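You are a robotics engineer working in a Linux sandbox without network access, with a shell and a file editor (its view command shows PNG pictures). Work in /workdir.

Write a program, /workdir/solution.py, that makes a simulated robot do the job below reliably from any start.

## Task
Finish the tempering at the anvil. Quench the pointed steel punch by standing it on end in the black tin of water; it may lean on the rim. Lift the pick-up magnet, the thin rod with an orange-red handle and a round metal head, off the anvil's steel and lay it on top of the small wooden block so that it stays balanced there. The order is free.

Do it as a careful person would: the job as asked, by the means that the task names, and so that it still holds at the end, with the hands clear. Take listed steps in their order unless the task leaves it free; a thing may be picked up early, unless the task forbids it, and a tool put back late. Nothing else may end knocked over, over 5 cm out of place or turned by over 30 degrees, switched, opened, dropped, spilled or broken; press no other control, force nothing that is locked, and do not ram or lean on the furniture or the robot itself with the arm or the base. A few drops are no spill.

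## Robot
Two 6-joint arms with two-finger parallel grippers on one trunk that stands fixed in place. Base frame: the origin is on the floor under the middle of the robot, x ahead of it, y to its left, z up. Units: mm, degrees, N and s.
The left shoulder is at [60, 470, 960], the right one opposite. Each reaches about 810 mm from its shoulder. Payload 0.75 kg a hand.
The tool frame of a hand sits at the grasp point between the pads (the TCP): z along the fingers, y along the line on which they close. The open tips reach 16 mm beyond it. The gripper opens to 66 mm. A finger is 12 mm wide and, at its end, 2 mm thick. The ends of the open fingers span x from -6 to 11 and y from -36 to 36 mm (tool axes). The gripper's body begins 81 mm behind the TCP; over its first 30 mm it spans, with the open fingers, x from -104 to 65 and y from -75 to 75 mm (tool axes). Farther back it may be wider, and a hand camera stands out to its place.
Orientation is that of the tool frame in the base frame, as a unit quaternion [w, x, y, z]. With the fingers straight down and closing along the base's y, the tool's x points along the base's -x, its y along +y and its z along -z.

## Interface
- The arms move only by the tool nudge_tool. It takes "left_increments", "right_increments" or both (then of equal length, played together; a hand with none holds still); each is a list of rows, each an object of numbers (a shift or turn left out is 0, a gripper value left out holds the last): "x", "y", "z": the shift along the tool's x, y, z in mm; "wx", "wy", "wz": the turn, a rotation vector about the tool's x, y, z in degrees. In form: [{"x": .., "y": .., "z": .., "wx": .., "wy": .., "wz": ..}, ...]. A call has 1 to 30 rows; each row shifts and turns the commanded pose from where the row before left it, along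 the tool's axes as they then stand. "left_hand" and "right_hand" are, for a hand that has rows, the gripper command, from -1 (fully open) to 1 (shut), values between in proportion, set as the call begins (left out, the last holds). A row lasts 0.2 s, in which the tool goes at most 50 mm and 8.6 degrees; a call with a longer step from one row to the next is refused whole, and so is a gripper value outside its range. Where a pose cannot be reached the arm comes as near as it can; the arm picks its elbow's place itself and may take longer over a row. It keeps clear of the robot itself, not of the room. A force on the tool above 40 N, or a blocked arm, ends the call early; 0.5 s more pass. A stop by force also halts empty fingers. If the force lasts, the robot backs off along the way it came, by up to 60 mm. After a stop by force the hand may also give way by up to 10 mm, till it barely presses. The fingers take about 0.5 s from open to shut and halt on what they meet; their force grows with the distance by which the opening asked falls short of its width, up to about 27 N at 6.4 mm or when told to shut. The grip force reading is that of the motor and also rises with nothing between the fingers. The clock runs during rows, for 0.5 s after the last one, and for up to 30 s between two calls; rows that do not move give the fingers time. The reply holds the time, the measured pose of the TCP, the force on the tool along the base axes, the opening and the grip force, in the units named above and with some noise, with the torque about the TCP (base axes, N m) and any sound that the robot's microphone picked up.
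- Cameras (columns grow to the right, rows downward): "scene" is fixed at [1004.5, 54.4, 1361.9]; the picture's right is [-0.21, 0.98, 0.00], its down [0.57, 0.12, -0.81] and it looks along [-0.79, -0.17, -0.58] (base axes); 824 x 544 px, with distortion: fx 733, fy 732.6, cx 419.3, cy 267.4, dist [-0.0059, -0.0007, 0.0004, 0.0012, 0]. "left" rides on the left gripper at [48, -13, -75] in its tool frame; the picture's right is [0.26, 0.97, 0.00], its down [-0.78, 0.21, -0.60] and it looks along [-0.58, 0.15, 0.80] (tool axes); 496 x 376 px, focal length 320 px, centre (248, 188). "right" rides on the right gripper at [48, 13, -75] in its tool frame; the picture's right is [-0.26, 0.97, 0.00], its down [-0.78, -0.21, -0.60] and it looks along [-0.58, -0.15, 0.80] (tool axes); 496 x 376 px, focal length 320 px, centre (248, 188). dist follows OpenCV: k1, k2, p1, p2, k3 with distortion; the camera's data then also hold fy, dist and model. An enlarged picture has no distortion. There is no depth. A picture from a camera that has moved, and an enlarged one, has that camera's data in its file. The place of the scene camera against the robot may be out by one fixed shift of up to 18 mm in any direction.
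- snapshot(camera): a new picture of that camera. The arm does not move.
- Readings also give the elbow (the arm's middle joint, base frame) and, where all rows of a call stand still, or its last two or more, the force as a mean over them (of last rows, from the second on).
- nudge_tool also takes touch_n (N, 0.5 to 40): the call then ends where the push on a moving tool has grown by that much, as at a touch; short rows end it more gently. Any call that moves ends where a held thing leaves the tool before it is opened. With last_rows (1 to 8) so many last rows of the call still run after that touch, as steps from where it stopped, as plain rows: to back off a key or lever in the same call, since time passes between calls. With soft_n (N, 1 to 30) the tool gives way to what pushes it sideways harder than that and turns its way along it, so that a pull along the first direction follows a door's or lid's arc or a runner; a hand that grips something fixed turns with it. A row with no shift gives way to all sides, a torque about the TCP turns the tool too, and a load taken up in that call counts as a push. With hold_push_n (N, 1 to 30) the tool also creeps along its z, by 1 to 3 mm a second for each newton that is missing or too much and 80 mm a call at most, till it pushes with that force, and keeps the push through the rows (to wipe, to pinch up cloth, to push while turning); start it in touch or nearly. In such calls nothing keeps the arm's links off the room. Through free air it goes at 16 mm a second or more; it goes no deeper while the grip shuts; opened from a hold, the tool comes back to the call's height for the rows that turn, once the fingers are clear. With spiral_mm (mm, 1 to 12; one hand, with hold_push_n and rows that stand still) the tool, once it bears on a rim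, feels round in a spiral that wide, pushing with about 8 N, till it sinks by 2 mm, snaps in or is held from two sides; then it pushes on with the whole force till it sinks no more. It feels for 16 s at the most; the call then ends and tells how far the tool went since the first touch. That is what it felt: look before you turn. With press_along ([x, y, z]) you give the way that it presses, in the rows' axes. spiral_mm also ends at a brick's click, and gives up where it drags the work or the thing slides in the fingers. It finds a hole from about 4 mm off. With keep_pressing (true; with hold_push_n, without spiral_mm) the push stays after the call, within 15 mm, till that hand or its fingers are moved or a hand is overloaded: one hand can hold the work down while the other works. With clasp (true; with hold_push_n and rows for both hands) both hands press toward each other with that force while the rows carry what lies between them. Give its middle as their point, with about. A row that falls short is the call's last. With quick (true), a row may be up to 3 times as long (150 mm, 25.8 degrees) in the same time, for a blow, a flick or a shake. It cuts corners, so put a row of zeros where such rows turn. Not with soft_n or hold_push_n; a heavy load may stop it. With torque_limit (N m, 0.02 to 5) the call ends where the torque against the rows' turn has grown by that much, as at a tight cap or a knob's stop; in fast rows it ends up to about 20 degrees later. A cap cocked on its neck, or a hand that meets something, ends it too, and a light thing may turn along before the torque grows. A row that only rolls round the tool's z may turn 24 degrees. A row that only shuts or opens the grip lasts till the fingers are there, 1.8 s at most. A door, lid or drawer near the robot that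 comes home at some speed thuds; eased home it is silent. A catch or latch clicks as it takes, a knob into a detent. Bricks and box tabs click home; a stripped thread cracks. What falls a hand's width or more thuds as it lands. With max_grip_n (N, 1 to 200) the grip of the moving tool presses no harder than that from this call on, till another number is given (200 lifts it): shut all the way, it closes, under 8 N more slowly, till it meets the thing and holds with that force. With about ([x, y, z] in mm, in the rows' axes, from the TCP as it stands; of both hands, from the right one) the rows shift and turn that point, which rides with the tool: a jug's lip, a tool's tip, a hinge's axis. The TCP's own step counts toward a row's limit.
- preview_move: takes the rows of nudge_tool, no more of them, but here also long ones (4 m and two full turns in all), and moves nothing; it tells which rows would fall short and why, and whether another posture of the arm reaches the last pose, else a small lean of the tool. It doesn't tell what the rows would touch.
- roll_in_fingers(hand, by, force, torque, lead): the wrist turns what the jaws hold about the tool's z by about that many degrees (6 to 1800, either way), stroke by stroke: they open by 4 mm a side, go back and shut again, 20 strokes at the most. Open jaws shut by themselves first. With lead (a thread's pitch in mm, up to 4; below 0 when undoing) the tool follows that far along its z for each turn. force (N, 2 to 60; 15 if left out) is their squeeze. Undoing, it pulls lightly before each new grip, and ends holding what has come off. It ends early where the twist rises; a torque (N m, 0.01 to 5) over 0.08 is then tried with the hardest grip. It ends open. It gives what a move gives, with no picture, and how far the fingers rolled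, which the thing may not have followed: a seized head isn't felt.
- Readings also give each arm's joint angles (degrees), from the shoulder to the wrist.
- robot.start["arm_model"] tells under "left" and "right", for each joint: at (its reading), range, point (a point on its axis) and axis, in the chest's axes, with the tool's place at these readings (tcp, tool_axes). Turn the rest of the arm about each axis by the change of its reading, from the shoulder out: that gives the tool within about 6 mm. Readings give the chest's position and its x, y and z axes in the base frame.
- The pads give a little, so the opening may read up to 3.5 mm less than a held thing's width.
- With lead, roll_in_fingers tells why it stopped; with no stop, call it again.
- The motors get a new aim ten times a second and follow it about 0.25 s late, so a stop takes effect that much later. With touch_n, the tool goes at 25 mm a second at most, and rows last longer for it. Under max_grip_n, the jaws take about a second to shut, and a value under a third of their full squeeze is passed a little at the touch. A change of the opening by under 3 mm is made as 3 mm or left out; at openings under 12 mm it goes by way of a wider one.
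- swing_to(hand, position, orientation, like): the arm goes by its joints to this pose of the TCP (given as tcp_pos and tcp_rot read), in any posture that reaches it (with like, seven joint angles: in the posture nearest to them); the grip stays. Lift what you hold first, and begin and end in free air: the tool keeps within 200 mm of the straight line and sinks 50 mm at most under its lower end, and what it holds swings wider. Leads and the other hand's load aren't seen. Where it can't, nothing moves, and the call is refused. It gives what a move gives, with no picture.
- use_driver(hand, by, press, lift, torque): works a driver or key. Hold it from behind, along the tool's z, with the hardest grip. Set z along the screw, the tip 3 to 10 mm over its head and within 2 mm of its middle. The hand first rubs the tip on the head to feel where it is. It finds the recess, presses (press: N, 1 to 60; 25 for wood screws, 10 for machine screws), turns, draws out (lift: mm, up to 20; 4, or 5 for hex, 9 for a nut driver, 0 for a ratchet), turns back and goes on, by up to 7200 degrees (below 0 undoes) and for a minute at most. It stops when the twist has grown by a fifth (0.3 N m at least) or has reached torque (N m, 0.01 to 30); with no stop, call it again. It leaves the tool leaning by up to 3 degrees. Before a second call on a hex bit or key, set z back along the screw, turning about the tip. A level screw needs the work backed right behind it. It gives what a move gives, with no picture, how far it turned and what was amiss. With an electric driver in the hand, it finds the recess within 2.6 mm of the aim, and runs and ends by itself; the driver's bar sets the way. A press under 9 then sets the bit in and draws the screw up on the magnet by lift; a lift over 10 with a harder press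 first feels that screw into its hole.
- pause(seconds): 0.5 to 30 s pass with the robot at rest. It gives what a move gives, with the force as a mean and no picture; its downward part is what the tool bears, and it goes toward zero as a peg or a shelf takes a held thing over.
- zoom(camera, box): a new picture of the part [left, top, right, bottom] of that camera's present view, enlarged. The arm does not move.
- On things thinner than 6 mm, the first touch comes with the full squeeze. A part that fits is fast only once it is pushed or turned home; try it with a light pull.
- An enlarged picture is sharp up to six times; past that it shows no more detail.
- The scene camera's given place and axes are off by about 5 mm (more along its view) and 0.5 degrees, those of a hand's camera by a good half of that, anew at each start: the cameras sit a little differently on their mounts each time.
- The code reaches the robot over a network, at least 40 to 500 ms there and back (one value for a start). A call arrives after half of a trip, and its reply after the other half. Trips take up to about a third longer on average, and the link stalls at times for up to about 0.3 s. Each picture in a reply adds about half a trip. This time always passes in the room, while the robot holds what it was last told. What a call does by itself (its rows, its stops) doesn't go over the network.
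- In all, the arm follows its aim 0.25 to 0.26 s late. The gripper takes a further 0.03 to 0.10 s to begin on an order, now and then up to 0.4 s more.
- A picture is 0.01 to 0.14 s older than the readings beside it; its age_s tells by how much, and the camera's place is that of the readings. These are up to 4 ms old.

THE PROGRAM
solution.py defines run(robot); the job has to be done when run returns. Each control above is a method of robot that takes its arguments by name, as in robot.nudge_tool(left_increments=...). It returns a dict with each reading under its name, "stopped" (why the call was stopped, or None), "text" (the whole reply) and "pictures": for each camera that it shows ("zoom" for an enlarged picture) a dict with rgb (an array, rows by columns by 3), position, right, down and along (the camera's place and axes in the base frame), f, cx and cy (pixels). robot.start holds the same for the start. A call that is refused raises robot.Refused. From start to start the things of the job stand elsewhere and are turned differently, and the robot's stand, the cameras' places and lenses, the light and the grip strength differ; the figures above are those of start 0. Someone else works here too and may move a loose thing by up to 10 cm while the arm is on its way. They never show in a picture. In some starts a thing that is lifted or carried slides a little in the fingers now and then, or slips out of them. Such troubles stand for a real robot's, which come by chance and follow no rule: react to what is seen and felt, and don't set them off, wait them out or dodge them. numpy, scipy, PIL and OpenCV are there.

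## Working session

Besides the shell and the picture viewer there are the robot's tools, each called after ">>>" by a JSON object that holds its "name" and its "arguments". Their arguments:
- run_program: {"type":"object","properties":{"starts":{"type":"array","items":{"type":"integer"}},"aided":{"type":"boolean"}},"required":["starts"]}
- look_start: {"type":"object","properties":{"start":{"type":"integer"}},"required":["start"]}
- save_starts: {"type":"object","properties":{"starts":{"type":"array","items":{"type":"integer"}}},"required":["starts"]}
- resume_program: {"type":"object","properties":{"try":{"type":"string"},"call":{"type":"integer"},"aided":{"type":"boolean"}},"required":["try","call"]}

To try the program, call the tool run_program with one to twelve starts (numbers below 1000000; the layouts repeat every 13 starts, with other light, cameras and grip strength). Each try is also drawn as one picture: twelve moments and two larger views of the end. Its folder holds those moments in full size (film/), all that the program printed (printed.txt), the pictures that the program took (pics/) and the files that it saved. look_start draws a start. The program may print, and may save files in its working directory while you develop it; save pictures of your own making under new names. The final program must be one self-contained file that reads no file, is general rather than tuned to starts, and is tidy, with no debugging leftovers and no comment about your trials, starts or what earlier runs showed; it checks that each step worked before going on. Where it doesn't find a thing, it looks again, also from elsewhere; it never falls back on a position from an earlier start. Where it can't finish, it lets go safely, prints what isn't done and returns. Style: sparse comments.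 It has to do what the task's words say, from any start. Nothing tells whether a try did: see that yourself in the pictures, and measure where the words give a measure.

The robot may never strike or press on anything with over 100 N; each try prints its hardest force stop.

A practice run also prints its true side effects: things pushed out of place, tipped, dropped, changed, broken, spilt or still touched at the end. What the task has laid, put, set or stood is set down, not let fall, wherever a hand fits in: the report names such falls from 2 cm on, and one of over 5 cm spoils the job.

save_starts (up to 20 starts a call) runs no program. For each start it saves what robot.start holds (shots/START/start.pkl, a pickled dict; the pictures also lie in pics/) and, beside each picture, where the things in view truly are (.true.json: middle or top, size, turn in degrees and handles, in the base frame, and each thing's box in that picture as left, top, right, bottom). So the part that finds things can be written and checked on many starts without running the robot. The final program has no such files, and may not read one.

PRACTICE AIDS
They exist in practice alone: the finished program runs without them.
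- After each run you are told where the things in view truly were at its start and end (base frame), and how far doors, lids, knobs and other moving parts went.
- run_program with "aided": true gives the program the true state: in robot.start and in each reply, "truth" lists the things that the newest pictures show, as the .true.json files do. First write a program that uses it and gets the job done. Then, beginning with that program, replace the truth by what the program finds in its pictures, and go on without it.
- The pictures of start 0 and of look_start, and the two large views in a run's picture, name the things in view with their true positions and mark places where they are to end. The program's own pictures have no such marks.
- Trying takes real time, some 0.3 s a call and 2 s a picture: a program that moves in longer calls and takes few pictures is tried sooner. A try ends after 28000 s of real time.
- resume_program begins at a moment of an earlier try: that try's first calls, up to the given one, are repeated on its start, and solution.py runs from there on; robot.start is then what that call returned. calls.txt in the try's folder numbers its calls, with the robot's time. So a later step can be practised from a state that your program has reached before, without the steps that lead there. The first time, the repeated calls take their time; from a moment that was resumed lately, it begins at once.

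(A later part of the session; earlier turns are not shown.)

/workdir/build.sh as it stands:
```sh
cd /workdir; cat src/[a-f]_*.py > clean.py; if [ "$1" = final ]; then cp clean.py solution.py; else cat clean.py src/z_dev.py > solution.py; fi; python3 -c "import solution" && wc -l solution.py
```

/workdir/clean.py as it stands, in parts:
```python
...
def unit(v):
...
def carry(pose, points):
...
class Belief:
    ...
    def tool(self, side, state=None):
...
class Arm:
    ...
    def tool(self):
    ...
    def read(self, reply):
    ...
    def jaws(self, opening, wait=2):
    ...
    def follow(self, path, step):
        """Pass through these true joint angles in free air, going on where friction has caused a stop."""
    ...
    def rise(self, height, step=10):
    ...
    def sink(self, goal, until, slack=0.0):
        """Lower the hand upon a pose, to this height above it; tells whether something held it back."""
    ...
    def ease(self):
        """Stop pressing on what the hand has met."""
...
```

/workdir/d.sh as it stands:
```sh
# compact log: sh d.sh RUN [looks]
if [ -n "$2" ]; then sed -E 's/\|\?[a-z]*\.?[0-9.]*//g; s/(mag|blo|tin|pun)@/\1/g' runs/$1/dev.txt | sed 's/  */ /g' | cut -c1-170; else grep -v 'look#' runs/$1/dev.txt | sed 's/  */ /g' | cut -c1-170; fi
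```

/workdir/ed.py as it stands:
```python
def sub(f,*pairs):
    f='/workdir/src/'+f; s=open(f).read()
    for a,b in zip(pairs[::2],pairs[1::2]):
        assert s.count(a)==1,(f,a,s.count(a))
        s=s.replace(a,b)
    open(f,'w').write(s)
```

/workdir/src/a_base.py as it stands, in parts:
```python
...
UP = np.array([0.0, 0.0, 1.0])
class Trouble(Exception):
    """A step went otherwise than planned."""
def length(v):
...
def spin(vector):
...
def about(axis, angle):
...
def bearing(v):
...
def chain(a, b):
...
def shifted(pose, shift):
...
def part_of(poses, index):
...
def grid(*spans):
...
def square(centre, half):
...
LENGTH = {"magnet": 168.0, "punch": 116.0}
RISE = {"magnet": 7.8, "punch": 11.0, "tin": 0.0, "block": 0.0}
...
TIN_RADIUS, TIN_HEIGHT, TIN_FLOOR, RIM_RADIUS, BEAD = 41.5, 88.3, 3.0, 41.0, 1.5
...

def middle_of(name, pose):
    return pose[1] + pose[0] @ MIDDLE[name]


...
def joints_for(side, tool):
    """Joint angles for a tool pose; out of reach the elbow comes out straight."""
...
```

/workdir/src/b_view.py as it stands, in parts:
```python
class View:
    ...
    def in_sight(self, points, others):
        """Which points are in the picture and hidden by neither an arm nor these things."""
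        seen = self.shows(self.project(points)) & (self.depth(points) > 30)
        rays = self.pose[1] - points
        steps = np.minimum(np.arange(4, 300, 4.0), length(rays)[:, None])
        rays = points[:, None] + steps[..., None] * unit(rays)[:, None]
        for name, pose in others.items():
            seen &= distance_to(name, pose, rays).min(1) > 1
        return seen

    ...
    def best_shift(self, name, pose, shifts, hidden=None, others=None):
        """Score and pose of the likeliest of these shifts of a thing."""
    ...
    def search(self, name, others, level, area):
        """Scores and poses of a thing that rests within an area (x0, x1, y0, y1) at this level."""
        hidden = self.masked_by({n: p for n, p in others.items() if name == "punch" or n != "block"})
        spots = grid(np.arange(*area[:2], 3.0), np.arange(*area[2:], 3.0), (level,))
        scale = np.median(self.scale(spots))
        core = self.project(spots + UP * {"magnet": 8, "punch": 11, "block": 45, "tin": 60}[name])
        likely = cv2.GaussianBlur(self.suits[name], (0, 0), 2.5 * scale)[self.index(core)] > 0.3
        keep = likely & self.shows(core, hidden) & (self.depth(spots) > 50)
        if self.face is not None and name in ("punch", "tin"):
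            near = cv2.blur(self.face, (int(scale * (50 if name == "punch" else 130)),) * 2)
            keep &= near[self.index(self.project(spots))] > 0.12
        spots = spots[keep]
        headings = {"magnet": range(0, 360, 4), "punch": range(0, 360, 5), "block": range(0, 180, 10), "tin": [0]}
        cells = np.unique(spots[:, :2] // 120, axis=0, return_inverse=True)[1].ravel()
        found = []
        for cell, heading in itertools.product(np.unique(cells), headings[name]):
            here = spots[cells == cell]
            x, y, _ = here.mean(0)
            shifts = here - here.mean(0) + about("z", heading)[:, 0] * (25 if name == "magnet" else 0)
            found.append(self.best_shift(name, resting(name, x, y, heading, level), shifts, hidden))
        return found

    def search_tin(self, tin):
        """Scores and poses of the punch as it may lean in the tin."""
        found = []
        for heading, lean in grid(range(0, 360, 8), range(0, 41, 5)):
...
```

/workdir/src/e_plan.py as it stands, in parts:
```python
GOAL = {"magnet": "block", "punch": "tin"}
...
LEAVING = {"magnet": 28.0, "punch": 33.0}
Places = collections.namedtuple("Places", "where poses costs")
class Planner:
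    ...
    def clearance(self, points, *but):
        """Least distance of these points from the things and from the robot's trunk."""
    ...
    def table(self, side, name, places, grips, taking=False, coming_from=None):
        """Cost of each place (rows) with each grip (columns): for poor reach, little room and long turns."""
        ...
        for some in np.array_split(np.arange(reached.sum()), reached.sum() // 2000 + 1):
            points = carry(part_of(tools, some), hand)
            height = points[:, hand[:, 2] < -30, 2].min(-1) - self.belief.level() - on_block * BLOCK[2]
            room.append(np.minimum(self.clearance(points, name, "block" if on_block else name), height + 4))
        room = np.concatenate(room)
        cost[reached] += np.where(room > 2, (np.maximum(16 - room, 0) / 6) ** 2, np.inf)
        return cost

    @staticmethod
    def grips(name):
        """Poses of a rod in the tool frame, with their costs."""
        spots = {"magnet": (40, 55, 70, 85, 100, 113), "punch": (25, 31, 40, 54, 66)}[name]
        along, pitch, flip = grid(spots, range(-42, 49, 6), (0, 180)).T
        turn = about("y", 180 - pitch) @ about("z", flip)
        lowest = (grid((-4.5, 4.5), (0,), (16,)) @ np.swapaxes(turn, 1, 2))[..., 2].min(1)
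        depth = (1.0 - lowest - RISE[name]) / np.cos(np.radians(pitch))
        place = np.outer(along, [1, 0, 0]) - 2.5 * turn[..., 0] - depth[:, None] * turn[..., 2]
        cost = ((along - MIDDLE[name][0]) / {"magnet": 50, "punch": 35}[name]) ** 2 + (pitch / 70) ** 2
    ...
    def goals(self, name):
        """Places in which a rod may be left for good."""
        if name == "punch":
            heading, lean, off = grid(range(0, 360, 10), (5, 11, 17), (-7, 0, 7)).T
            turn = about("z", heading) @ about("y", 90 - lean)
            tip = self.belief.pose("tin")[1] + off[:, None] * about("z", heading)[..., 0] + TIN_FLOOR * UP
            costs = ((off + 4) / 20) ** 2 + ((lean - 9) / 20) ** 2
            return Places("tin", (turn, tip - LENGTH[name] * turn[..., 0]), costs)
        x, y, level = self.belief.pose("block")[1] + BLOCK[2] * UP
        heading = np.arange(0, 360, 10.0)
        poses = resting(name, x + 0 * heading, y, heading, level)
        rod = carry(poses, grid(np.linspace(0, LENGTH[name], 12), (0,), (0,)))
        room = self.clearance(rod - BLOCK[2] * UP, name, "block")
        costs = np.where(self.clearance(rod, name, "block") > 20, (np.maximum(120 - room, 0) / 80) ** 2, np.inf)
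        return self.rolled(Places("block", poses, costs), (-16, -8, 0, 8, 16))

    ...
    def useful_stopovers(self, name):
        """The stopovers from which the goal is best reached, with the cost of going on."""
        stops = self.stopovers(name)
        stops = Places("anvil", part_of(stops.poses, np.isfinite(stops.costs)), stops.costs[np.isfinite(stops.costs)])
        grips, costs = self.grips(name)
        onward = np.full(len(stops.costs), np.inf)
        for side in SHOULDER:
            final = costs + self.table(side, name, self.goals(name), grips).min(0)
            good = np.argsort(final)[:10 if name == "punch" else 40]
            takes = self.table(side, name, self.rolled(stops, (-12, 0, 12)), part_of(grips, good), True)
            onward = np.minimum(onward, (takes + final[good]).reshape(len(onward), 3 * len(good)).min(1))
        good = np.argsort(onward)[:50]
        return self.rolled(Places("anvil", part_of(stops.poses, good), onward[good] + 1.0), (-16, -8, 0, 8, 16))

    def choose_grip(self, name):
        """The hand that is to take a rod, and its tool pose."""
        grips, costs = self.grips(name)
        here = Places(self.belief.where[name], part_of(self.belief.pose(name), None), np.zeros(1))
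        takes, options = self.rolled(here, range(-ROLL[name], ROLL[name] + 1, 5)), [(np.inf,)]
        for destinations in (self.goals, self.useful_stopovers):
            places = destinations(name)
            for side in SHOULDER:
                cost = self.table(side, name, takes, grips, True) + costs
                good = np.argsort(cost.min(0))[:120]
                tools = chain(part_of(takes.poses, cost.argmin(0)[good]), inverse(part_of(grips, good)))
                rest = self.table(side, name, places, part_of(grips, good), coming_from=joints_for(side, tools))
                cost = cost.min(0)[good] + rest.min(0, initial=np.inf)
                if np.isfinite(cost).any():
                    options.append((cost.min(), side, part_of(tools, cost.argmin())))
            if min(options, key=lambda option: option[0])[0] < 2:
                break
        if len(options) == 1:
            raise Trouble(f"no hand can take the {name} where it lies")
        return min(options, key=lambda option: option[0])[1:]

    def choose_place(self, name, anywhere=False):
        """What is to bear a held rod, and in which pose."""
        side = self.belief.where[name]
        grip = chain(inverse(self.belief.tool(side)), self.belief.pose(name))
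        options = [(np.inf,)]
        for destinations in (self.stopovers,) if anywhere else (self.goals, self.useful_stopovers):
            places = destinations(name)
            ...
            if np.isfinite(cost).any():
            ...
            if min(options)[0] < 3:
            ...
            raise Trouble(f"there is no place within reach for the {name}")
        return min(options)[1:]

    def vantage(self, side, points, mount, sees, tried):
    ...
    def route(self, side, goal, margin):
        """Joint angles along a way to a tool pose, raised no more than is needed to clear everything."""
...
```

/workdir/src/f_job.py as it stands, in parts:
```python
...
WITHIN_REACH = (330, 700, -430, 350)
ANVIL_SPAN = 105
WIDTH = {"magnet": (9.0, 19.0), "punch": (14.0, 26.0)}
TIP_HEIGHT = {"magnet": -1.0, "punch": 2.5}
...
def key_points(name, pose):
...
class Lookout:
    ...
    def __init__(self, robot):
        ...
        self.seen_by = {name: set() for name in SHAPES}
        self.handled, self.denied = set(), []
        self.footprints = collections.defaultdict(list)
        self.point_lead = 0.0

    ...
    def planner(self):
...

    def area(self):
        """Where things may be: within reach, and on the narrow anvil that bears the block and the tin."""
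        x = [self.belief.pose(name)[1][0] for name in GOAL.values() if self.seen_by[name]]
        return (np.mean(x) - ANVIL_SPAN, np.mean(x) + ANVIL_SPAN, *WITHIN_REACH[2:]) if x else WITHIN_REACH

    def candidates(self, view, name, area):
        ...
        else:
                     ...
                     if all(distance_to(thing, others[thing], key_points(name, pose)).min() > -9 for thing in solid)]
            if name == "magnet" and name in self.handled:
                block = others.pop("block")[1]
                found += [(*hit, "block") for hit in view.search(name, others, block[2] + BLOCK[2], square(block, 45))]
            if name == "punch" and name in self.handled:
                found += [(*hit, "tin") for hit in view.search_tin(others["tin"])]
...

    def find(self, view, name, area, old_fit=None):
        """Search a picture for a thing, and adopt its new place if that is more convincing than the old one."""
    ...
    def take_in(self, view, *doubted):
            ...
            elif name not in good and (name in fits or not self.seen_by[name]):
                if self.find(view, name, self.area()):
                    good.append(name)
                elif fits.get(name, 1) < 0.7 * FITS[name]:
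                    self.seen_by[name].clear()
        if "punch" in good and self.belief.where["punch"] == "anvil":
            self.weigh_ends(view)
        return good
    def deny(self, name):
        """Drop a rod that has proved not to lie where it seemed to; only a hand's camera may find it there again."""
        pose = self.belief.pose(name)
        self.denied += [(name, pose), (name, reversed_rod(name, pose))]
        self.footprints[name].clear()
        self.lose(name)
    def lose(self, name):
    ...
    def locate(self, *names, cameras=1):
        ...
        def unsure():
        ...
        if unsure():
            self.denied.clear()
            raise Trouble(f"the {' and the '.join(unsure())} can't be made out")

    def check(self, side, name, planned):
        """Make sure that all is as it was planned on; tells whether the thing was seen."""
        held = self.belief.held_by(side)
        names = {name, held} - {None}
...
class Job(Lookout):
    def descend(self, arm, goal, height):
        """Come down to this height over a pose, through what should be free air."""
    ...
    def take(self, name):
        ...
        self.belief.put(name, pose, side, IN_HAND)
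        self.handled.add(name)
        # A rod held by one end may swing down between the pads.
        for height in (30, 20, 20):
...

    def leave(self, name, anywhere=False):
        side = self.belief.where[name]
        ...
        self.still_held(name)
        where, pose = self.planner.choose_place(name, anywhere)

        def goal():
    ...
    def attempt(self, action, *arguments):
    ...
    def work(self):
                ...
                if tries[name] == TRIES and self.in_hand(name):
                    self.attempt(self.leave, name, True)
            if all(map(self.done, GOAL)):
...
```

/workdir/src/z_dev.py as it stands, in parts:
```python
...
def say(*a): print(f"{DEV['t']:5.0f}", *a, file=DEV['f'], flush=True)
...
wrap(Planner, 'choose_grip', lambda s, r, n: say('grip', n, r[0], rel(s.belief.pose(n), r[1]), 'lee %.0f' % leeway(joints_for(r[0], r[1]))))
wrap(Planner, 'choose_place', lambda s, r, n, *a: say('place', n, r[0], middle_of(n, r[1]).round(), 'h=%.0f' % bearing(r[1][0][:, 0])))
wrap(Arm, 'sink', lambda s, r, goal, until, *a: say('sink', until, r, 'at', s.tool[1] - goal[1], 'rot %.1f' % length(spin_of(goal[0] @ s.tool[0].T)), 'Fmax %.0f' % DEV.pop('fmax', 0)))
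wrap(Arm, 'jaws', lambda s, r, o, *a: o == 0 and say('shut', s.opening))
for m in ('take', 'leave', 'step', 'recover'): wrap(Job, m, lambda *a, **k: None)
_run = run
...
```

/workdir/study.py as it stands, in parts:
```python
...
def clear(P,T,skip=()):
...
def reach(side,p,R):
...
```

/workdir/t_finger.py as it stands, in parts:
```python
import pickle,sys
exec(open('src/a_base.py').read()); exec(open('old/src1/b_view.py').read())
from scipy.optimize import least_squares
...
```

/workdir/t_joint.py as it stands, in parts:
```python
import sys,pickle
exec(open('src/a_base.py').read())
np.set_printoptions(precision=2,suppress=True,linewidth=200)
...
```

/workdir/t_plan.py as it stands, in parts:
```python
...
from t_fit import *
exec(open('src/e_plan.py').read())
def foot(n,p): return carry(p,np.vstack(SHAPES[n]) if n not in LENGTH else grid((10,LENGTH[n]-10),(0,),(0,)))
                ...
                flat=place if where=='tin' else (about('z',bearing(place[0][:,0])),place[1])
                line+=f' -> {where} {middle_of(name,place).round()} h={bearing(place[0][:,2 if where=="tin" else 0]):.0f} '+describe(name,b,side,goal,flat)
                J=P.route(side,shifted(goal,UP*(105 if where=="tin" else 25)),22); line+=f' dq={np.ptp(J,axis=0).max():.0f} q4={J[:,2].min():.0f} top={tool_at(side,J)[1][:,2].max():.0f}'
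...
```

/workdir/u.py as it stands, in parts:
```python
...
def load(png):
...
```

```bash
cd /workdir && sh d.sh 014_start105 looks | sed -n '19,34p'; for s in 20 100 101 102 103 104 107; do echo == $s; sh d.sh 014_start$s looks | grep -B3 'TROUBLE' | cut -c1-150; done
```

```text
 58 sink -8 True at [0.8 1.1 1.2] rot 0.7 Fmax 21
 59 look#12 right blo.92 mag.77 => bloa[15,3,0] magr[15,0,0] tina[14,5,0] puna[14,4,0] lead 0.22
 59 look#13 scene blo.56 => bloa[15,2,0] magr[15,0,0] tina[14,5,0] puna[14,4,0] lead 0.22
 66 look#14 right blo.93 mag.77 => bloa[15,3,0] magb[15,-1,0] tina[13,5,0] puna[14,5,0] lead 0.22
 66 look#15 scene blo.69 mag.88 => bloa[15,3,0] magb[15,0,0] tina[13,5,0] puna[14,4,0] lead 0.22
 66 grip punch right s=19 a=36 r=-0 flip=True lee 17
 73 look#16 right pun.57 => bloa[15,3,0] magb[16,0,0] tina[13,5,0] puna[13,4,0] lead 0.25
 73 look#17 scene mag.49 => bloa[15,3,0] magb[16,0,0] tina[13,5,1] puna[13,4,0] lead 0.25
 78 sink 32 False at [ 0.1 0.7 32.6] rot 0.2 Fmax 16
 78 look#18 right pun.67 => bloa[15,3,0] magb[16,0,0] tina[13,5,1] puna[13,4,0] lead 0.29
 78 look#19 scene mag.50 => bloa[15,3,0] magb[16,0,0] tina[13,5,1] puna[13,4,0] lead 0.29
 82 sink 20 False at [ 0.6 -0.2 20.2] rot 0.3 Fmax 15
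 85 sink 2.5 False at [ 0.8 -0.9 2.4] rot 0.5 Fmax 16
 87 shut 21.4
 89 look#20 right pun.53 => bloa[15,3,0] magb[16,0,0] tina[13,5,1] punr[13,3,-2] lead 0.26
 92 look#21 right pun.94 => bloa[15,3,0] magb[16,0,0] tina[13,5,1] punr[13,3,-1] lead 0.26
== 20
 16 look#5 left blo.70 => bloa[1,-2,0] maga[3,-6,0] tina[2,-1,0] puna[2,-10,0] lead 0.01
 16 look#6 scene blo.96 tin.60 => bloa[0,-2,0] maga[2,-6,0] tina[1,-1,1] puna[2,-10,0] lead 0.01
 21 look#7 right blo.90 mag.78 pun.53 => bloa[0,-7,0] maga[1,-10,0] tina[1,-5,0] puna[1,-7,0] lead 0.02
 26 TROUBLE the punch has moved
--
 84 grip magnet right s=97 a=0 r=0 flip=True lee 9
 97 look#20 right blo.67 mag.06|blo.67 => bloa[2,-8,0] magb[2,-9,0] tina[2,-4,0] puna[3,-6,0] lead 0.07
 97 look#21 scene => bloa[2,-8,0] magb[2,-9,0] tina[2,-4,0] puna[3,-6,0] lead 0.07
 97 TROUBLE the magnet has moved
--
 201 place punch tin [511. 193. 786.] h=130
 211 look#42 left blo.59 pun.51 => bloa[2,-7,0] magb[3,-10,1] tina[3,-3,2] punl[8,-7,-2] lead 0.00
 211 look#43 scene tin.63 pun.89 => bloa[1,-6,0] magb[3,-10,1] tina[3,-2,3] punl[7,-7,-4] lead 0.00
 211 TROUBLE the punch has moved
== 100
 162 place punch tin [535. 123. 786.] h=80
 172 look#34 left blo.02 mag.09 pun.87|pun.86 => bloa[-1,-6,0] magb[-3,-8,0] tina[2,-5,1] punl[4,-7,2] lead 1.69
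 172 look#35 scene tin.55 pun.84 => bloa[-72,596,1] magb[-3,-8,0] tina[2,-5,2] punl[3,-5,4] lead 1.69
 172 TROUBLE the block has moved
== 101
 87 grip punch right s=53 a=24 r=0 flip=False lee 7
 93 look#19 right tin.61 pun.53 => bloa[0,-6,0] magb[0,-9,0] tina[3,-5,0] puna[-44,52,0] lead 0.01
 93 look#20 scene blo.96 tin.65 pun.29|blo.96 tin.65 => bloa[1,-6,0] magb[0,-9,0] tina[2,-5,0] puna[-1,-12,0] lead 0.01
 93 TROUBLE the punch has moved
 93 grip punch left s=54 a=18 r=-0 flip=False lee 13
 110 look#21 left blo.83 mag.54 pun.63 => bloa[-1,-4,0] magb[-2,-7,0] tina[-1,-3,0] puna[-4,-4,0] lead 0.02
 110 look#22 scene blo.88 mag.38 tin.64 pun.69|blo.88 tin.64 pun.69 => bloa[-2,-3,0] magb[-2,-7,0] tina[-2,-2,1] puna[-2,-3,0] lead 0.06
 110 TROUBLE the punch has moved
== 102
 72 sink -8 True at [ 3.3 1.6 -2.9] rot 0.8 Fmax 12
 73 look#12 right blo.91 mag.73 => bloa[2,-1,1] magr[1,-4,-10] tina[5,-2,1] puna[4,0,0] lead 0.21
 73 look#13 scene blo.77 => bloa[2,-1,1] magr[1,-4,-10] tina[5,-2,1] puna[4,-1,0] lead 0.21
 73 TROUBLE the magnet has moved
== 103
 24 sink 32 False at [-2.9 -0.9 30.3] rot 0.5 Fmax 26
 24 look#7 right mag.80 => bloa[1,-6,0] maga[3,-9,0] tina[4,-6,0] puna[3,-5,0] lead 0.27
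 24 look#8 scene blo.81 mag.49 tin.72 pun.55 => bloa[1,-6,0] maga[3,-9,0] tina[4,-6,1] puna[3,-5,0] lead 0.31
 24 TROUBLE the magnet has moved
== 104
 185 place punch tin [474. 121. 785.] h=50
 194 look#33 left blo.67 pun.56 => bloa[-3,-4,0] magb[-3,-5,-1] tina[0,-3,0] punl[0,-5,2] lead 0.54
 194 look#34 scene tin.65 pun.78 => bloa[-3,-3,0] magb[-3,-4,-1] tina[-1,-4,1] punl[-1,-6,1] lead 0.54
 194 TROUBLE the punch has moved
== 107
 26 sink 32 False at [ 1.1 1.6 32.9] rot 0.5 Fmax 24
 26 look#7 right mag.66 pun.75 => bloa[0,-2,0] maga[2,-6,0] tina[3,1,0] puna[2,0,0] lead 0.17
 26 look#8 scene mag.48 tin.51 pun.61 => bloa[0,-2,0] maga[2,-6,0] tina[3,1,0] puna[2,1,0] lead 0.21
 26 TROUBLE the magnet has moved
```

```bash
cd /workdir && sed 's/  */ /g' runs/014_start20/dev.txt | sed -n '20,31p' | cut -c1-230; python3 ov.py 014_start100 34 35; cp v/ov.png v/a.png; python3 ov.py 014_start20 18 19; python3 -c "
import cv2,numpy as np
cv2.imwrite('v/ov.png',np.vstack([cv2.imread('v/a.png'),cv2.imread('v/ov.png')]))"
```

```text
 61 look#13 left mag.50|?lmag.51|?lmag.22|?lmag.31|?lmag.18 => blo@a[2,-7,0] mag@l[3,-10,-1] tin@a[2,-4,0] pun@a[3,-6,0] lead 0.07
 61 place magnet block [ 515. -117. 788.] h=110
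 68 look#14 left mag.56|?lmag.56|?lmag.27|?lmag.40|?lmag.19 => blo@a[2,-7,0] mag@l[2,-10,1] tin@a[2,-4,0] pun@a[3,-6,0] lead 0.07
 68 look#15 scene blo.92|?ablo.40 => blo@a[2,-8,0] mag@l[2,-10,1] tin@a[2,-4,0] pun@a[3,-6,0] lead 0.07
 70 sink 18 False at [-0.7 1.6 14.1] rot 0.5 Fmax 30
 75 sink -8 True at [ 2. -2.3 2.4] rot 1.1 Fmax 33
 76 look#16 left mag.54|?lmag.54|?lmag.38|?lmag.21|?lmag.15 => blo@a[2,-8,0] mag@l[2,-10,1] tin@a[2,-4,0] pun@a[3,-6,0] lead 0.07
 76 look#17 scene blo.95 => blo@a[2,-8,0] mag@l[2,-10,1] tin@a[2,-4,0] pun@a[3,-6,0] lead 0.07
 84 look#18 left |?amag.48|?amag.49|?amag.31|?amag.43 => blo@a[4,-6,0] mag@a[82,-183,-60] tin@a[2,-4,0] pun@a[3,-6,0] lead 0.07
 84 look#19 scene blo.94 => blo@a[2,-7,0] mag@a[82,-183,-60] tin@a[2,-4,0] pun@a[3,-6,0] lead 0.07
 84 grip magnet right s=97 a=0 r=0 flip=True lee 9
 97 look#20 right blo.67 mag.06|blo.67|?bmag.90|?bmag.48|?bmag.47 => blo@a[2,-8,0] mag@b[2,-9,0] tin@a[2,-4,0] pun@a[3,-6,0] lead 0.07
```

View /workdir/v/ov.png

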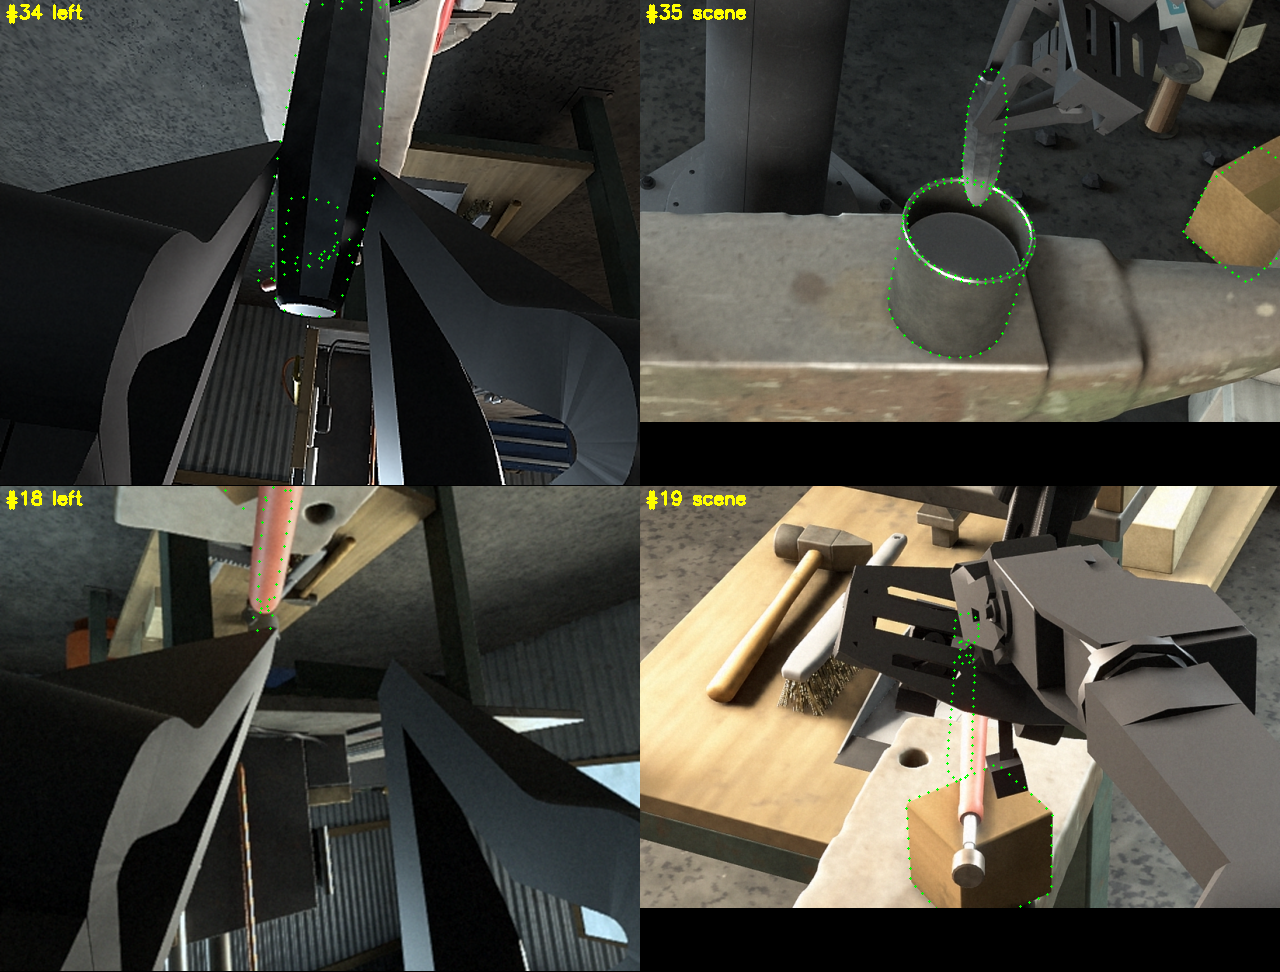

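```bash
cd /workdir && python3 t_swing.py 014 | cut -c1-200; cat > t_rel.py <<'E'
import sys,pickle,glob
exec(open('clean.py').read())
np.set_printoptions(precision=0,suppress=True,linewidth=200)
def lean(t):
    h=t['foot_top_z'][1]-t['foot_top_z'][0]; a=np.arange(0,60.); return a[np.argmin(abs(116*np.cos(np.radians(a))+22*1.2*np.sin(np.radians(a))-h)+1e3*(a<12))]
for d in sorted(sum([glob.glob(f'runs/{p}*') for p in sys.argv[1:]],[])):
    log=pickle.load(open(d+'/log.pkl','rb')); views=pickle.load(open(d+'/views.pkl','rb'))
    kk=next((i for i,v in enumerate(views) if v[4]['where'].get('punch')=='tin'),None)
    if kk is None: continue
    P=views[kk-1][3]; k=views[kk-1][0]; tip=carry(P['punch'],np.array([[116.,0,0]]))[0]-P['tin'][1]; ax=P['punch'][0][:,0]; h=unit(ax*[1,1,0])
    out=f"{d[5:]:13} lean {np.degrees(np.arccos(-ax[2])):.0f} tip along {tip@h:.0f} side {np.cross(h,tip)[2]:.0f} z {tip[2]:.0f} |"
    idx=[i for i,(_,_,r) in enumerate(log) if r['pictures']][k-1]
    for n,kw,r in log[idx-6:idx+5]:
        T={t['name']:t for t in r.get('truth') or []}
        if n=='nudge_tool' and 'stout centre punch' in T and 'old tin' in T:
            c=np.array(T['stout centre punch']['centre'])-T['old tin']['centre']; out+=f" ({c@h:.0f},{np.cross(h,c)[2]:.0f},{c[2]+764:.0f})"+'o'*('left_hand' in kw or 'right_hand' in kw)
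    print(out)
E
python3 t_rel.py 013 014
```

```text
014_start100 |  50/-12 50/-11 51/-13 51/-12 51/-13 |  18/59 18/57 18/56 19/55 21/56 19/55 20/56 23/55  plan: ['s=53 a=-12', 's=19 a=42']
014_start101 |  56/18 54/17 58/17 56/17 58/18 |  20/42 21/41 22/41  plan: ['s=53 a=24', 's=54 a=18', 's=54 a=18', 's=19 a=42']
014_start102 |  54/2 53/2 52/1 53/2 55/2 |  20/41 19/41 19/43 20/42  plan: ['s=51 a=0', 's=19 a=42']
014_start103 |  52/24 51/24 48/24 50/24 |  19/52 19/51 18/47 13/48  plan: ['s=53 a=24', 's=19 a=42']
014_start104 |  57/6 55/6 58/5 56/6 57/6 |  18/43 18/49 17/55 16/56 15/57  plan: ['s=56 a=6', 's=19 a=42']
014_start105 |  17/62 17/61  plan: ['s=19 a=36']
014_start106 |  51/-6 50/-7 50/-6 50/-5 50/-6 |  23/40 25/40 22/42 25/42  plan: ['s=52 a=-6', 's=19 a=42']
014_start107 |  42/12 41/16 42/17 41/15 42/16 |  19/42 20/43 20/42 21/42  plan: ['s=41 a=12', 's=19 a=42']
014_start20 |  51/-1 50/-0 50/-1 |  8/66 9/65 9/63 16/65 14/66 12/66 13/66 14/66  plan: ['s=51 a=0', 's=19 a=42']
014_start8 |  57/12 55/13 58/12 57/12 |  31/-7 29/-6 28/-6 29/-5 28/-5 29/-5 |  18/57 18/54 19/53  plan: ['s=55 a=12', 's=30 a=-12', 's=19 a=42']
013_start10   lean 1 tip along -8 side -3 z 3 | (-7,0,781) (-7,-1,781) (-7,-1,781) (-7,-2,781) (-7,-2,782) (-16,-6,779)o (-16,-6,779)
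013_start11   lean 5 tip along -4 side 2 z 4 | (-4,2,782) (-5,2,782) (-6,2,782) (-7,3,781) (-8,2,782) (-18,2,779)o (-18,2,779)
013_start12   lean 3 tip along -2 side -3 z 4 | (-6,0,783) (-6,-1,782) (-6,-1,782) (-5,-2,782) (-5,-3,782) (2,3,769)o (2,3,769)
013_start2    lean 4 tip along -1 side -2 z 1 | (-2,-2,783) (-2,-2,782) (-2,-2,782) (-3,-2,782) (-4,-1,782) (1,-0,769)o (1,-0,769)
013_start5    lean 90 tip along -86 side 3 z 10 | (-6,-2,782) (-19,-3,779)o (-19,-3,779) (-19,-3,779) (-19,-3,779)
013_start9    lean 5 tip along -2 side -3 z 5 | (-5,-3,786) (-5,-3,782) (-6,-3,782) (-6,-3,782) (-6,-3,782) (-17,-0,779)o (-17,-0,779)
014_start100  lean 4 tip along -8 side -1 z 12 | (-5,1,793) (-6,-0,782) (-7,-0,782) (-8,-1,782) (-9,-1,781) (-19,-1,779)o (-19,-1,779)
014_start101  lean 5 tip along -9 side -1 z 4 | (-11,-0,783) (-11,-0,782) (-11,-0,782) (-11,-0,782) (-12,-1,782) (-20,-1,780)o (-20,-1,780)
014_start102  lean 4 tip along -8 side 0 z 3 | (-11,-0,784) (-10,0,782) (-11,-0,782) (-11,0,782) (-11,0,782) (-20,-2,780)o (-20,-2,780)
014_start103  lean 4 tip along -4 side -2 z -3 | (-4,-3,782) (-5,-2,782) (-5,-2,782) (-6,-3,782) (-6,-4,782) (1,3,769)o (1,3,769)
014_start104  lean 4 tip along -3 side -3 z 2 | (-4,-3,784) (-4,-3,782) (-6,-3,782) (-6,-3,782) (-6,-3,782) (1,-2,769)o (1,-2,769)
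014_start106  lean 10 tip along -5 side -1 z 1 | (-14,-5,781) (-14,-5,781) (-13,-6,781) (-13,-6,781) (-13,-6,781) (2,-3,769)o (2,-3,769)
014_start107  lean 11 tip along 4 side 1 z 4 | (-5,0,783) (-5,0,781) (-6,0,781) (-6,0,781) (-6,0,781) (-15,-0,778)o (-15,-0,778)
014_start20   lean 3 tip along -4 side -1 z -1 | (0,-0,782) (-1,0,782) (-1,0,782) (-2,0,782) (-2,0,782) (2,1,769)o (2,1,769)
014_start8    lean 5 tip along -8 side 1 z 4 | (-8,3,782) (-8,2,782) (-8,2,782) (-10,2,781) (-11,2,782) (-19,-1,780)o (-19,-1,780)
```

```bash
cd /workdir && python3 - <<'E'
from ed import sub
sub('b_view.py',
'''        steps = np.minimum(np.arange(4, 300, 4.0), length(rays)[:, None])
        rays = points[:, None] + steps[..., None] * unit(rays)[:, None]
''','''        way = length(rays)[:, None]
        steps = np.hstack([np.minimum(np.arange(4, 280, 4.0), way), np.maximum(way - np.arange(20, 160, 4.0), 4)])
        rays = points[:, None] + steps[..., None] * unit(rays)[:, None]
''')
sub('e_plan.py',
'''            heading, lean, off = grid(range(0, 360, 10), (5, 11, 17), (-7, 0, 7)).T
            turn = about("z", heading) @ about("y", 90 - lean)
            tip = self.belief.pose("tin")[1] + off[:, None] * about("z", heading)[..., 0] + TIN_FLOOR * UP
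            costs = ((off + 4) / 20) ** 2 + ((lean - 9) / 20) ** 2
            return Places("tin", (turn, tip - LENGTH[name] * turn[..., 0]), costs)
''','''            # The less way it has to tip to the rim, the less likely its point is to skid.
            heading, lean, gap = grid(range(0, 360, 10), (6, 12, 18, 24, 29), (7, 12)).T
            costs = np.where(lean + gap < 37, ((gap - 7) / 5) ** 2 + ((lean - 6) / 12) ** 2, np.inf)
            return Places("tin", leaning(self.belief.pose("tin"), heading, lean, gap), costs)
''',
'''    @staticmethod
    def grips(name):''','''    def cheapest(self, side, name, places, grips, coming_from=None):
        """Cost of the best place for each grip, allowing for a punch that swings down between the pads."""
        costs = [self.table(side, name, places, grips, coming_from=coming_from).min(0, initial=np.inf)]
        if name == "punch":
            axis = grips[0][..., 0]
            swing = np.clip((middle_of(name, grips) * axis).sum(-1) - 14, 0, 20) * -np.sign(axis[:, 0])
            for factor in (1.0, 2.0):
                swung = chain((about("y", factor * swing), np.zeros(3)), grips)
                costs.append(self.table(side, name, places, swung, coming_from=coming_from).min(0, initial=12))
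        return np.mean(costs, axis=0)

    @staticmethod
    def grips(name):''',
'''            final = costs + self.table(side, name, self.goals(name), grips).min(0)
''','''            final = costs + self.cheapest(side, name, self.goals(name), grips)
''',
'''                rest = self.table(side, name, places, part_of(grips, good), coming_from=joints_for(side, tools))
                cost = cost.min(0)[good] + rest.min(0, initial=np.inf)
''','''                cost = cost.min(0)[good] + self.cheapest(side, name, places, part_of(grips, good), joints_for(side, tools))
''',
'''    def choose_place(self, name, anywhere=False):''','''    def choose_place(self, name):''',
'''        for destinations in (self.stopovers,) if anywhere else (self.goals, self.useful_stopovers):''','''        for destinations in (self.goals, self.useful_stopovers):''',
'''        if len(options) == 1:
            raise Trouble(f"there is no place within reach for the {name}")
        return min(options)[1:]
''','''        return min(options)[1:]
''',
'''        """What is to bear a held rod, and in which pose."""''','''        """What is to bear a held rod, and in which pose; nothing if no place is within reach."""''')
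sub('a_base.py',
'''def middle_of(name''','''def leaning(tin, heading, lean, gap):
    """Pose of the punch on its point in the tin, with this gap to the rim."""
    turn, slope = about("z", heading) @ about("y", 90 - lean), np.radians(lean)
    out = (TIN_HEIGHT - TIN_FLOOR) * np.tan(slope) + RISE["punch"] / np.cos(slope) + BEAD + gap - RIM_RADIUS
    point = tin[1] + out[..., None] * about("z", heading)[..., 0] + TIN_FLOOR * UP
    return turn, point - LENGTH["punch"] * turn[..., 0]


def middle_of(name''')
sub('b_view.py',
'''        found = []
        for heading, lean in grid(range(0, 360, 8), range(0, 41, 5)):
            turn = about("z", heading) @ about("y", 90 - lean)
            slope = np.radians(lean)
            out = (TIN_HEIGHT - TIN_FLOOR) * np.tan(slope) + RISE["punch"] / np.cos(slope) + BEAD - RIM_RADIUS
            tip = tin[1] + about("z", heading) @ [out if lean else 0, 0, TIN_FLOOR]
            shifts = grid(*[np.arange(-2, 3) * (2.0 if lean else 12.0)] * 2, (0,))
            found.append(self.best_shift("punch", (turn, tip - LENGTH["punch"] * turn[:, 0]), shifts,
                                         others={"tin": tin}))
        return found
''','''        shifts = grid(range(-4, 5, 2), range(-4, 5, 2), (0,))
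        return [self.best_shift("punch", leaning(tin, heading, lean, 0), shifts, others={"tin": tin})
                for heading, lean in grid(range(0, 360, 8), range(2, 40, 5))]
''')
sub('f_job.py',
'''    def area(self):
        """Where things may be: within reach, and on the narrow anvil that bears the block and the tin."""
        x = [self.belief.pose(name)[1][0] for name in GOAL.values() if self.seen_by[name]]
        return (np.mean(x) - ANVIL_SPAN, np.mean(x) + ANVIL_SPAN, *WITHIN_REACH[2:]) if x else WITHIN_REACH
''','''    def area(self, name=None):
        """Where a thing may be: on the narrow anvil that bears the block and the tin, not far from its last place."""
        areas = [WITHIN_REACH]
        if marks := [self.belief.pose(thing)[1] for thing in GOAL.values() if self.seen_by[thing]]:
            areas.append(square(np.mean(marks, axis=0), 105)[:2] + WITHIN_REACH[2:])
        if name in self.belief.where:
            areas.append(square(middle_of(name, self.belief.pose(name)), 170))
        return np.where([True, False] * 2, np.max(areas, axis=0), np.min(areas, axis=0))
''',
'''ANVIL_SPAN = 105
''','',
'''self.find(view, name, self.area())''','''self.find(view, name, self.area(name))''',
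'''            if name == "magnet" and name in self.handled:''','''            if name == "magnet" and name in self.taken and "block" in others:''',
'''            if name == "punch" and name in self.handled:''','''            if name == "punch" and name in self.taken and "tin" in others:''',
'''        self.handled, self.denied = set(), []
''','''        self.taken, self.denied = {}, []
''',
'''            self.denied.clear()
            raise Trouble(f"the {' and the '.join(unsure())} can't be made out")
''','''            self.denied.clear()
            for name in unsure():
                if not self.seen_by[name]:
                    self.lose(name)
            raise Trouble(f"the {' and the '.join(unsure())} can't be made out")
''',
'''        self.handled.add(name)
''','''        self.taken[name] = arm.tool, pose
''',
'''    def leave(self, name, anywhere=False):''','''    def leave(self, name):''',
'''        where, pose = self.planner.choose_place(name, anywhere)
''','''        place = self.planner.choose_place(name)
        if not place:
            return self.put_back(name)
        where, pose = place
''',
'''        pose = self.belief.pose(name)
        arm.jaws(LEAVING[name], 6)
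''','''        self.release(name, where)

    def put_back(self, name):
        """Lay a rod down where it was taken; if it has swung in the fingers, go round its low end."""
        side = self.belief.where[name]
        arm, (tool, pose) = self.arms[side], self.taken[name]
        if self.planner.clearance(key_points(name, pose), name) < RISE[name] - 3:
            raise Trouble(f"there is no room to put the {name} down")
        axis = tool[0] @ arm.tool[0].T @ self.belief.pose(name)[0][:, 0]
        end = key_points(name, pose)[-1 if axis[2] < 0 else 0]
        swing = unit(np.cross(pose[0][:, 0], axis)) * np.degrees(np.arccos(min(pose[0][:, 0] @ axis, 1)))
        arc = shifted(tool, spin(np.linspace(1, 0, 12)[:, None] * swing) @ (tool[1] - end) + end - tool[1] + 6 * UP)
        arm.follow(self.planner.route(side, shifted(part_of(arc, 0), 20 * UP), 16), 15)
        self.descend(arm, part_of(arc, 0), 4)
        arm.follow(joints_for(side, arc), 5)
        arm.sink(tool, -8)
        arm.ease()
        self.release(name, "anvil")

    def release(self, name, where):
        side, pose = self.belief.where[name], self.belief.pose(name)
        arm = self.arms[side]
        arm.jaws(LEAVING[name], 6)
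''',
'''        self.seen_by[name].clear()
        arm.rise(70, 7)
''','''        self.seen_by[name] = {"touch"}
        arm.rise(70, 7)
''',
'''                    self.attempt(self.leave, name, True)''','''                    self.attempt(self.put_back, name)''')
sub('z_dev.py','''lambda s, r, n, *a: say('place', n, r[0], middle_of(n, r[1]).round(), 'h=%.0f' % bearing(r[1][0][:, 0])))''','''lambda s, r, n, *a: say('place', n, *((r[0], middle_of(n, r[1]).round(), 'h=%.0f' % bearing(r[1][0][:, 0]), 'lean %.0f' % np.degrees(np.arccos(-r[1][0][2, 0]))) if r else 'NONE')))''',
"('take', 'leave', 'step', 'recover')","('take', 'leave', 'step', 'recover', 'put_back')")
E
sh build.sh; sed -i 's/ h={bearing(place\[0\]\[:,2 if where=="tin" else 0\]):.0f} / lean={np.degrees(np.arccos(-place[0][2,0])):.0f} /' t_plan.py; (python3 t_plan.py 0 1 2 3 4 5 6 > v/a.txt 2>&1 & python3 t_plan.py 7 8 9 10 11 12 > v/b.txt 2>&1; wait; cat v/a.txt v/b.txt | grep -v magnet | sed 's/  */ /g')
```

```text
1443 solution.py
0 punch pick R s=56 a=6 r=-5 q=[60 54 58] room=38 -> anvil [492. -49. 731.] lean=90 R s=56 a=6 r=8 q=[62 50 59] room=70 dq=119 q4=51 top=769
0 punch pick L s=19 a=30 r=-0 q=[60 60 35] room=29 -> tin [469. 117. 785.] lean=6 L s=19 a=30 r=0 q=[60 55 88] room=8 dq=73 q4=43 top=944
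 13.5s
1 punch pick R s=55 a=12 r=-0 q=[59 56 56] room=46 -> anvil [470. -54. 731.] lean=90 R s=55 a=12 r=-0 q=[61 53 61] room=49 dq=117 q4=53 top=772
1 punch pick L s=19 a=30 r=-5 q=[61 59 39] room=35 -> tin [430. 109. 785.] lean=6 L s=19 a=30 r=-0 q=[58 57 92] room=8 dq=78 q4=45 top=941
 16.3s
2 punch pick L s=24 a=30 r=10 q=[49 83 19] room=15 -> tin [468. 141. 784.] lean=12 L s=24 a=30 r=0 q=[54 64 82] room=7 dq=72 q4=59 top=934
 8.3s
3 punch pick R s=56 a=6 r=-5 q=[60 55 58] room=24 -> anvil [526. -52. 731.] lean=90 R s=56 a=6 r=16 q=[62 52 49] room=16 dq=122 q4=53 top=817
3 punch pick L s=25 a=36 r=-0 q=[65 53 31] room=16 -> tin [537. 83. 784.] lean=12 L s=25 a=36 r=0 q=[57 55 63] room=7 dq=68 q4=41 top=933
 9.4s
4 punch pick R s=54 a=18 r=-5 q=[61 54 55] room=18 -> anvil [520. -19. 731.] lean=90 R s=54 a=18 r=16 q=[63 52 44] room=43 dq=147 q4=52 top=769
4 punch pick L s=19 a=30 r=0 q=[63 54 42] room=45 -> tin [500. 140. 785.] lean=6 L s=19 a=30 r=0 q=[58 58 82] room=8 dq=81 q4=44 top=942
 12.2s
5 punch pick R s=53 a=24 r=0 q=[62 53 49] room=24 -> anvil [482. 5. 731.] lean=90 R s=53 a=24 r=8 q=[62 54 45] room=18 dq=120 q4=51 top=774
5 punch pick L s=19 a=30 r=0 q=[59 61 48] room=43 -> tin [467. 168. 785.] lean=6 L s=19 a=30 r=0 q=[61 52 98] room=8 dq=82 q4=42 top=938
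 14.9s
6 punch pick R s=54 a=18 r=-5 q=[62 51 50] room=39 -> anvil [478. -2. 731.] lean=90 R s=54 a=18 r=8 q=[62 52 49] room=19 dq=105 q4=51 top=768
6 punch pick L s=19 a=30 r=0 q=[60 59 49] room=49 -> tin [464. 151. 785.] lean=6 L s=19 a=30 r=0 q=[62 50 98] room=8 dq=83 q4=39 top=940
 13.6s
7 punch pick L s=52 a=-6 r=-5 q=[61 51 60] room=35 -> anvil [508. 79. 731.] lean=90 L s=52 a=-6 r=-8 q=[61 52 60] room=14 dq=64 q4=51 top=771
7 punch pick L s=20 a=24 r=-10 q=[63 52 62] room=51 -> tin [493. 197. 784.] lean=12 L s=20 a=24 r=-0 q=[58 57 92] room=7 dq=77 q4=44 top=925
 15.0s
8 punch pick L s=42 a=0 r=-10 q=[63 48 63] room=18 -> anvil [460. 23. 731.] lean=90 L s=42 a=0 r=-8 q=[62 50 62] room=16 dq=101 q4=48 top=768
8 punch pick L s=19 a=30 r=0 q=[54 72 44] room=20 -> tin [440. 158. 785.] lean=6 L s=19 a=30 r=0 q=[ 62 51 103] room=8 dq=83 q4=46 top=937
 15.4s
9 punch pick L s=24 a=30 r=10 q=[64 52 41] room=16 -> tin [542. 140. 784.] lean=12 L s=24 a=30 r=0 q=[58 55 74] room=7 dq=76 q4=43 top=941
 5.1s
10 punch pick R s=53 a=24 r=0 q=[62 53 49] room=77 -> anvil [496. -3. 731.] lean=90 R s=53 a=24 r=8 q=[62 53 45] room=60 dq=118 q4=51 top=774
10 punch pick L s=19 a=30 r=0 q=[63 55 51] room=78 -> tin [471. 175. 785.] lean=6 L s=19 a=30 r=0 q=[61 51 99] room=8 dq=81 q4=38 top=941
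 14.5s
11 punch pick R s=56 a=6 r=0 q=[54 65 56] room=34 -> anvil [490. -45. 731.] lean=90 R s=56 a=6 r=8 q=[62 50 58] room=18 dq=92 q4=50 top=768
11 punch pick L s=25 a=36 r=-15 q=[63 58 35] room=18 -> tin [491. 49. 784.] lean=12 L s=25 a=36 r=-0 q=[57 55 66] room=7 dq=86 q4=42 top=934
 12.1s
12 punch pick R s=53 a=30 r=0 q=[60 59 43] room=51 -> anvil [484. 28. 731.] lean=90 R s=53 a=30 r=8 q=[62 56 35] room=49 dq=118 q4=55 top=776
12 punch pick L s=19 a=30 r=-0 q=[62 55 58] room=57 -> tin [438. 169. 785.] lean=6 L s=19 a=30 r=0 q=[ 60 54 102] room=8 dq=78 q4=41 top=937
 15.5s
```

```bash
cd /workdir && python3 - <<'E'
from ed import sub
sub('e_plan.py','for factor in (1.0, 2.0):','for factor in (0.75, 1.5):','return np.mean(costs, axis=0)','return np.average(costs, 0, (3, 2, 1)[:len(costs)])')
E
sh build.sh; (python3 t_plan.py 0 1 2 3 4 5 6 > v/a.txt 2>&1 & python3 t_plan.py 7 8 9 10 11 12 > v/b.txt 2>&1; wait; cat v/a.txt v/b.txt | grep 'tin' | sed 's/  */ /g')
```

```text
1443 solution.py
0 punch pick L s=19 a=30 r=-0 q=[60 60 35] room=29 -> tin [469. 117. 785.] lean=6 L s=19 a=30 r=0 q=[60 55 88] room=8 dq=73 q4=43 top=944
1 punch pick L s=19 a=30 r=-5 q=[61 59 39] room=35 -> tin [430. 109. 785.] lean=6 L s=19 a=30 r=-0 q=[58 57 92] room=8 dq=78 q4=45 top=941
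2 punch pick L s=24 a=30 r=10 q=[49 83 19] room=15 -> tin [468. 141. 784.] lean=12 L s=24 a=30 r=0 q=[54 64 82] room=7 dq=72 q4=59 top=934
3 punch pick L s=25 a=42 r=-0 q=[63 59 24] room=16 -> tin [545. 84. 784.] lean=12 L s=25 a=42 r=0 q=[46 75 30] room=8 dq=87 q4=59 top=926
4 punch pick L s=19 a=30 r=-5 q=[62 55 38] room=47 -> tin [500. 140. 785.] lean=6 L s=19 a=30 r=-0 q=[58 58 82] room=8 dq=77 q4=44 top=942
5 punch pick L s=19 a=30 r=0 q=[59 61 48] room=43 -> tin [467. 168. 785.] lean=6 L s=19 a=30 r=0 q=[61 52 98] room=8 dq=82 q4=42 top=938
6 punch pick L s=19 a=30 r=0 q=[60 59 49] room=49 -> tin [464. 151. 785.] lean=6 L s=19 a=30 r=0 q=[62 50 98] room=8 dq=83 q4=39 top=940
7 punch pick L s=20 a=24 r=-10 q=[63 52 62] room=51 -> tin [493. 197. 784.] lean=12 L s=20 a=24 r=-0 q=[58 57 92] room=7 dq=77 q4=44 top=925
8 punch pick L s=19 a=30 r=0 q=[54 72 44] room=20 -> tin [440. 158. 785.] lean=6 L s=19 a=30 r=0 q=[ 62 51 103] room=8 dq=83 q4=46 top=937
9 punch pick L s=24 a=30 r=10 q=[64 52 41] room=16 -> tin [542. 140. 784.] lean=12 L s=24 a=30 r=0 q=[58 55 74] room=7 dq=76 q4=43 top=941
10 punch pick L s=19 a=30 r=0 q=[63 55 51] room=78 -> tin [471. 175. 785.] lean=6 L s=19 a=30 r=0 q=[61 51 99] room=8 dq=81 q4=38 top=941
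11 punch pick R s=26 a=24 r=0 q=[47 86 37] room=25 -> tin [504. 67. 782.] lean=18 R s=26 a=24 r=0 q=[57 58 20] room=3 dq=80 q4=55 top=930
12 punch pick L s=19 a=30 r=-0 q=[62 55 58] room=57 -> tin [438. 169. 785.] lean=6 L s=19 a=30 r=0 q=[ 60 54 102] room=8 dq=78 q4=41 top=937
```

```bash
cd /workdir && python3 - <<'E'
from ed import sub
sub('e_plan.py','return np.average(costs, 0, (3, 2, 1)[:len(costs)])','return np.maximum(costs[0], np.average(costs, 0, (3, 2, 1)[:len(costs)]))')
E
sh build.sh; (python3 t_plan.py 2 3 9 > v/a.txt 2>&1 & python3 t_plan.py 7 11 8 > v/b.txt 2>&1; wait; cat v/a.txt v/b.txt | grep 'punch' | sed 's/  */ /g')
```

```text
1443 solution.py
2 punch pick R s=57 a=-6 r=-0 q=[61 53 63] room=58 -> anvil [480. -96. 731.] lean=90 R s=57 a=-6 r=0 q=[60 54 67] room=38 dq=46 q4=53 top=768
2 punch pick L s=25 a=42 r=-0 q=[62 61 17] room=54 -> tin [454. 125. 784.] lean=12 L s=25 a=42 r=0 q=[49 68 75] room=8 dq=70 q4=57 top=929
3 punch pick R s=56 a=6 r=-5 q=[60 55 58] room=24 -> anvil [526. -52. 731.] lean=90 R s=56 a=6 r=16 q=[62 52 49] room=16 dq=122 q4=53 top=817
3 punch pick L s=25 a=42 r=-0 q=[63 59 24] room=16 -> tin [545. 84. 784.] lean=12 L s=25 a=42 r=0 q=[46 75 30] room=8 dq=87 q4=59 top=926
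9 punch pick L s=24 a=30 r=10 q=[64 52 41] room=16 -> tin [542. 140. 784.] lean=12 L s=24 a=30 r=0 q=[58 55 74] room=7 dq=76 q4=43 top=941
7 punch pick L s=52 a=-6 r=-5 q=[61 51 60] room=35 -> anvil [508. 79. 731.] lean=90 L s=52 a=-6 r=-8 q=[61 52 60] room=14 dq=64 q4=51 top=771
7 punch pick L s=19 a=30 r=-15 q=[62 57 58] room=45 -> tin [491. 194. 785.] lean=6 L s=19 a=30 r=-0 q=[58 58 93] room=8 dq=88 q4=47 top=944
11 punch pick R s=20 a=24 r=0 q=[46 87 37] room=21 -> tin [505. 63. 784.] lean=12 R s=20 a=24 r=0 q=[60 55 35] room=7 dq=82 q4=52 top=938
8 punch pick L s=42 a=0 r=-10 q=[63 48 63] room=18 -> anvil [460. 23. 731.] lean=90 L s=42 a=0 r=-8 q=[62 50 62] room=16 dq=101 q4=48 top=768
8 punch pick L s=25 a=42 r=0 q=[55 76 43] room=15 -> tin [442. 161. 784.] lean=12 L s=25 a=42 r=0 q=[55 57 94] room=8 dq=87 q4=46 top=930
```

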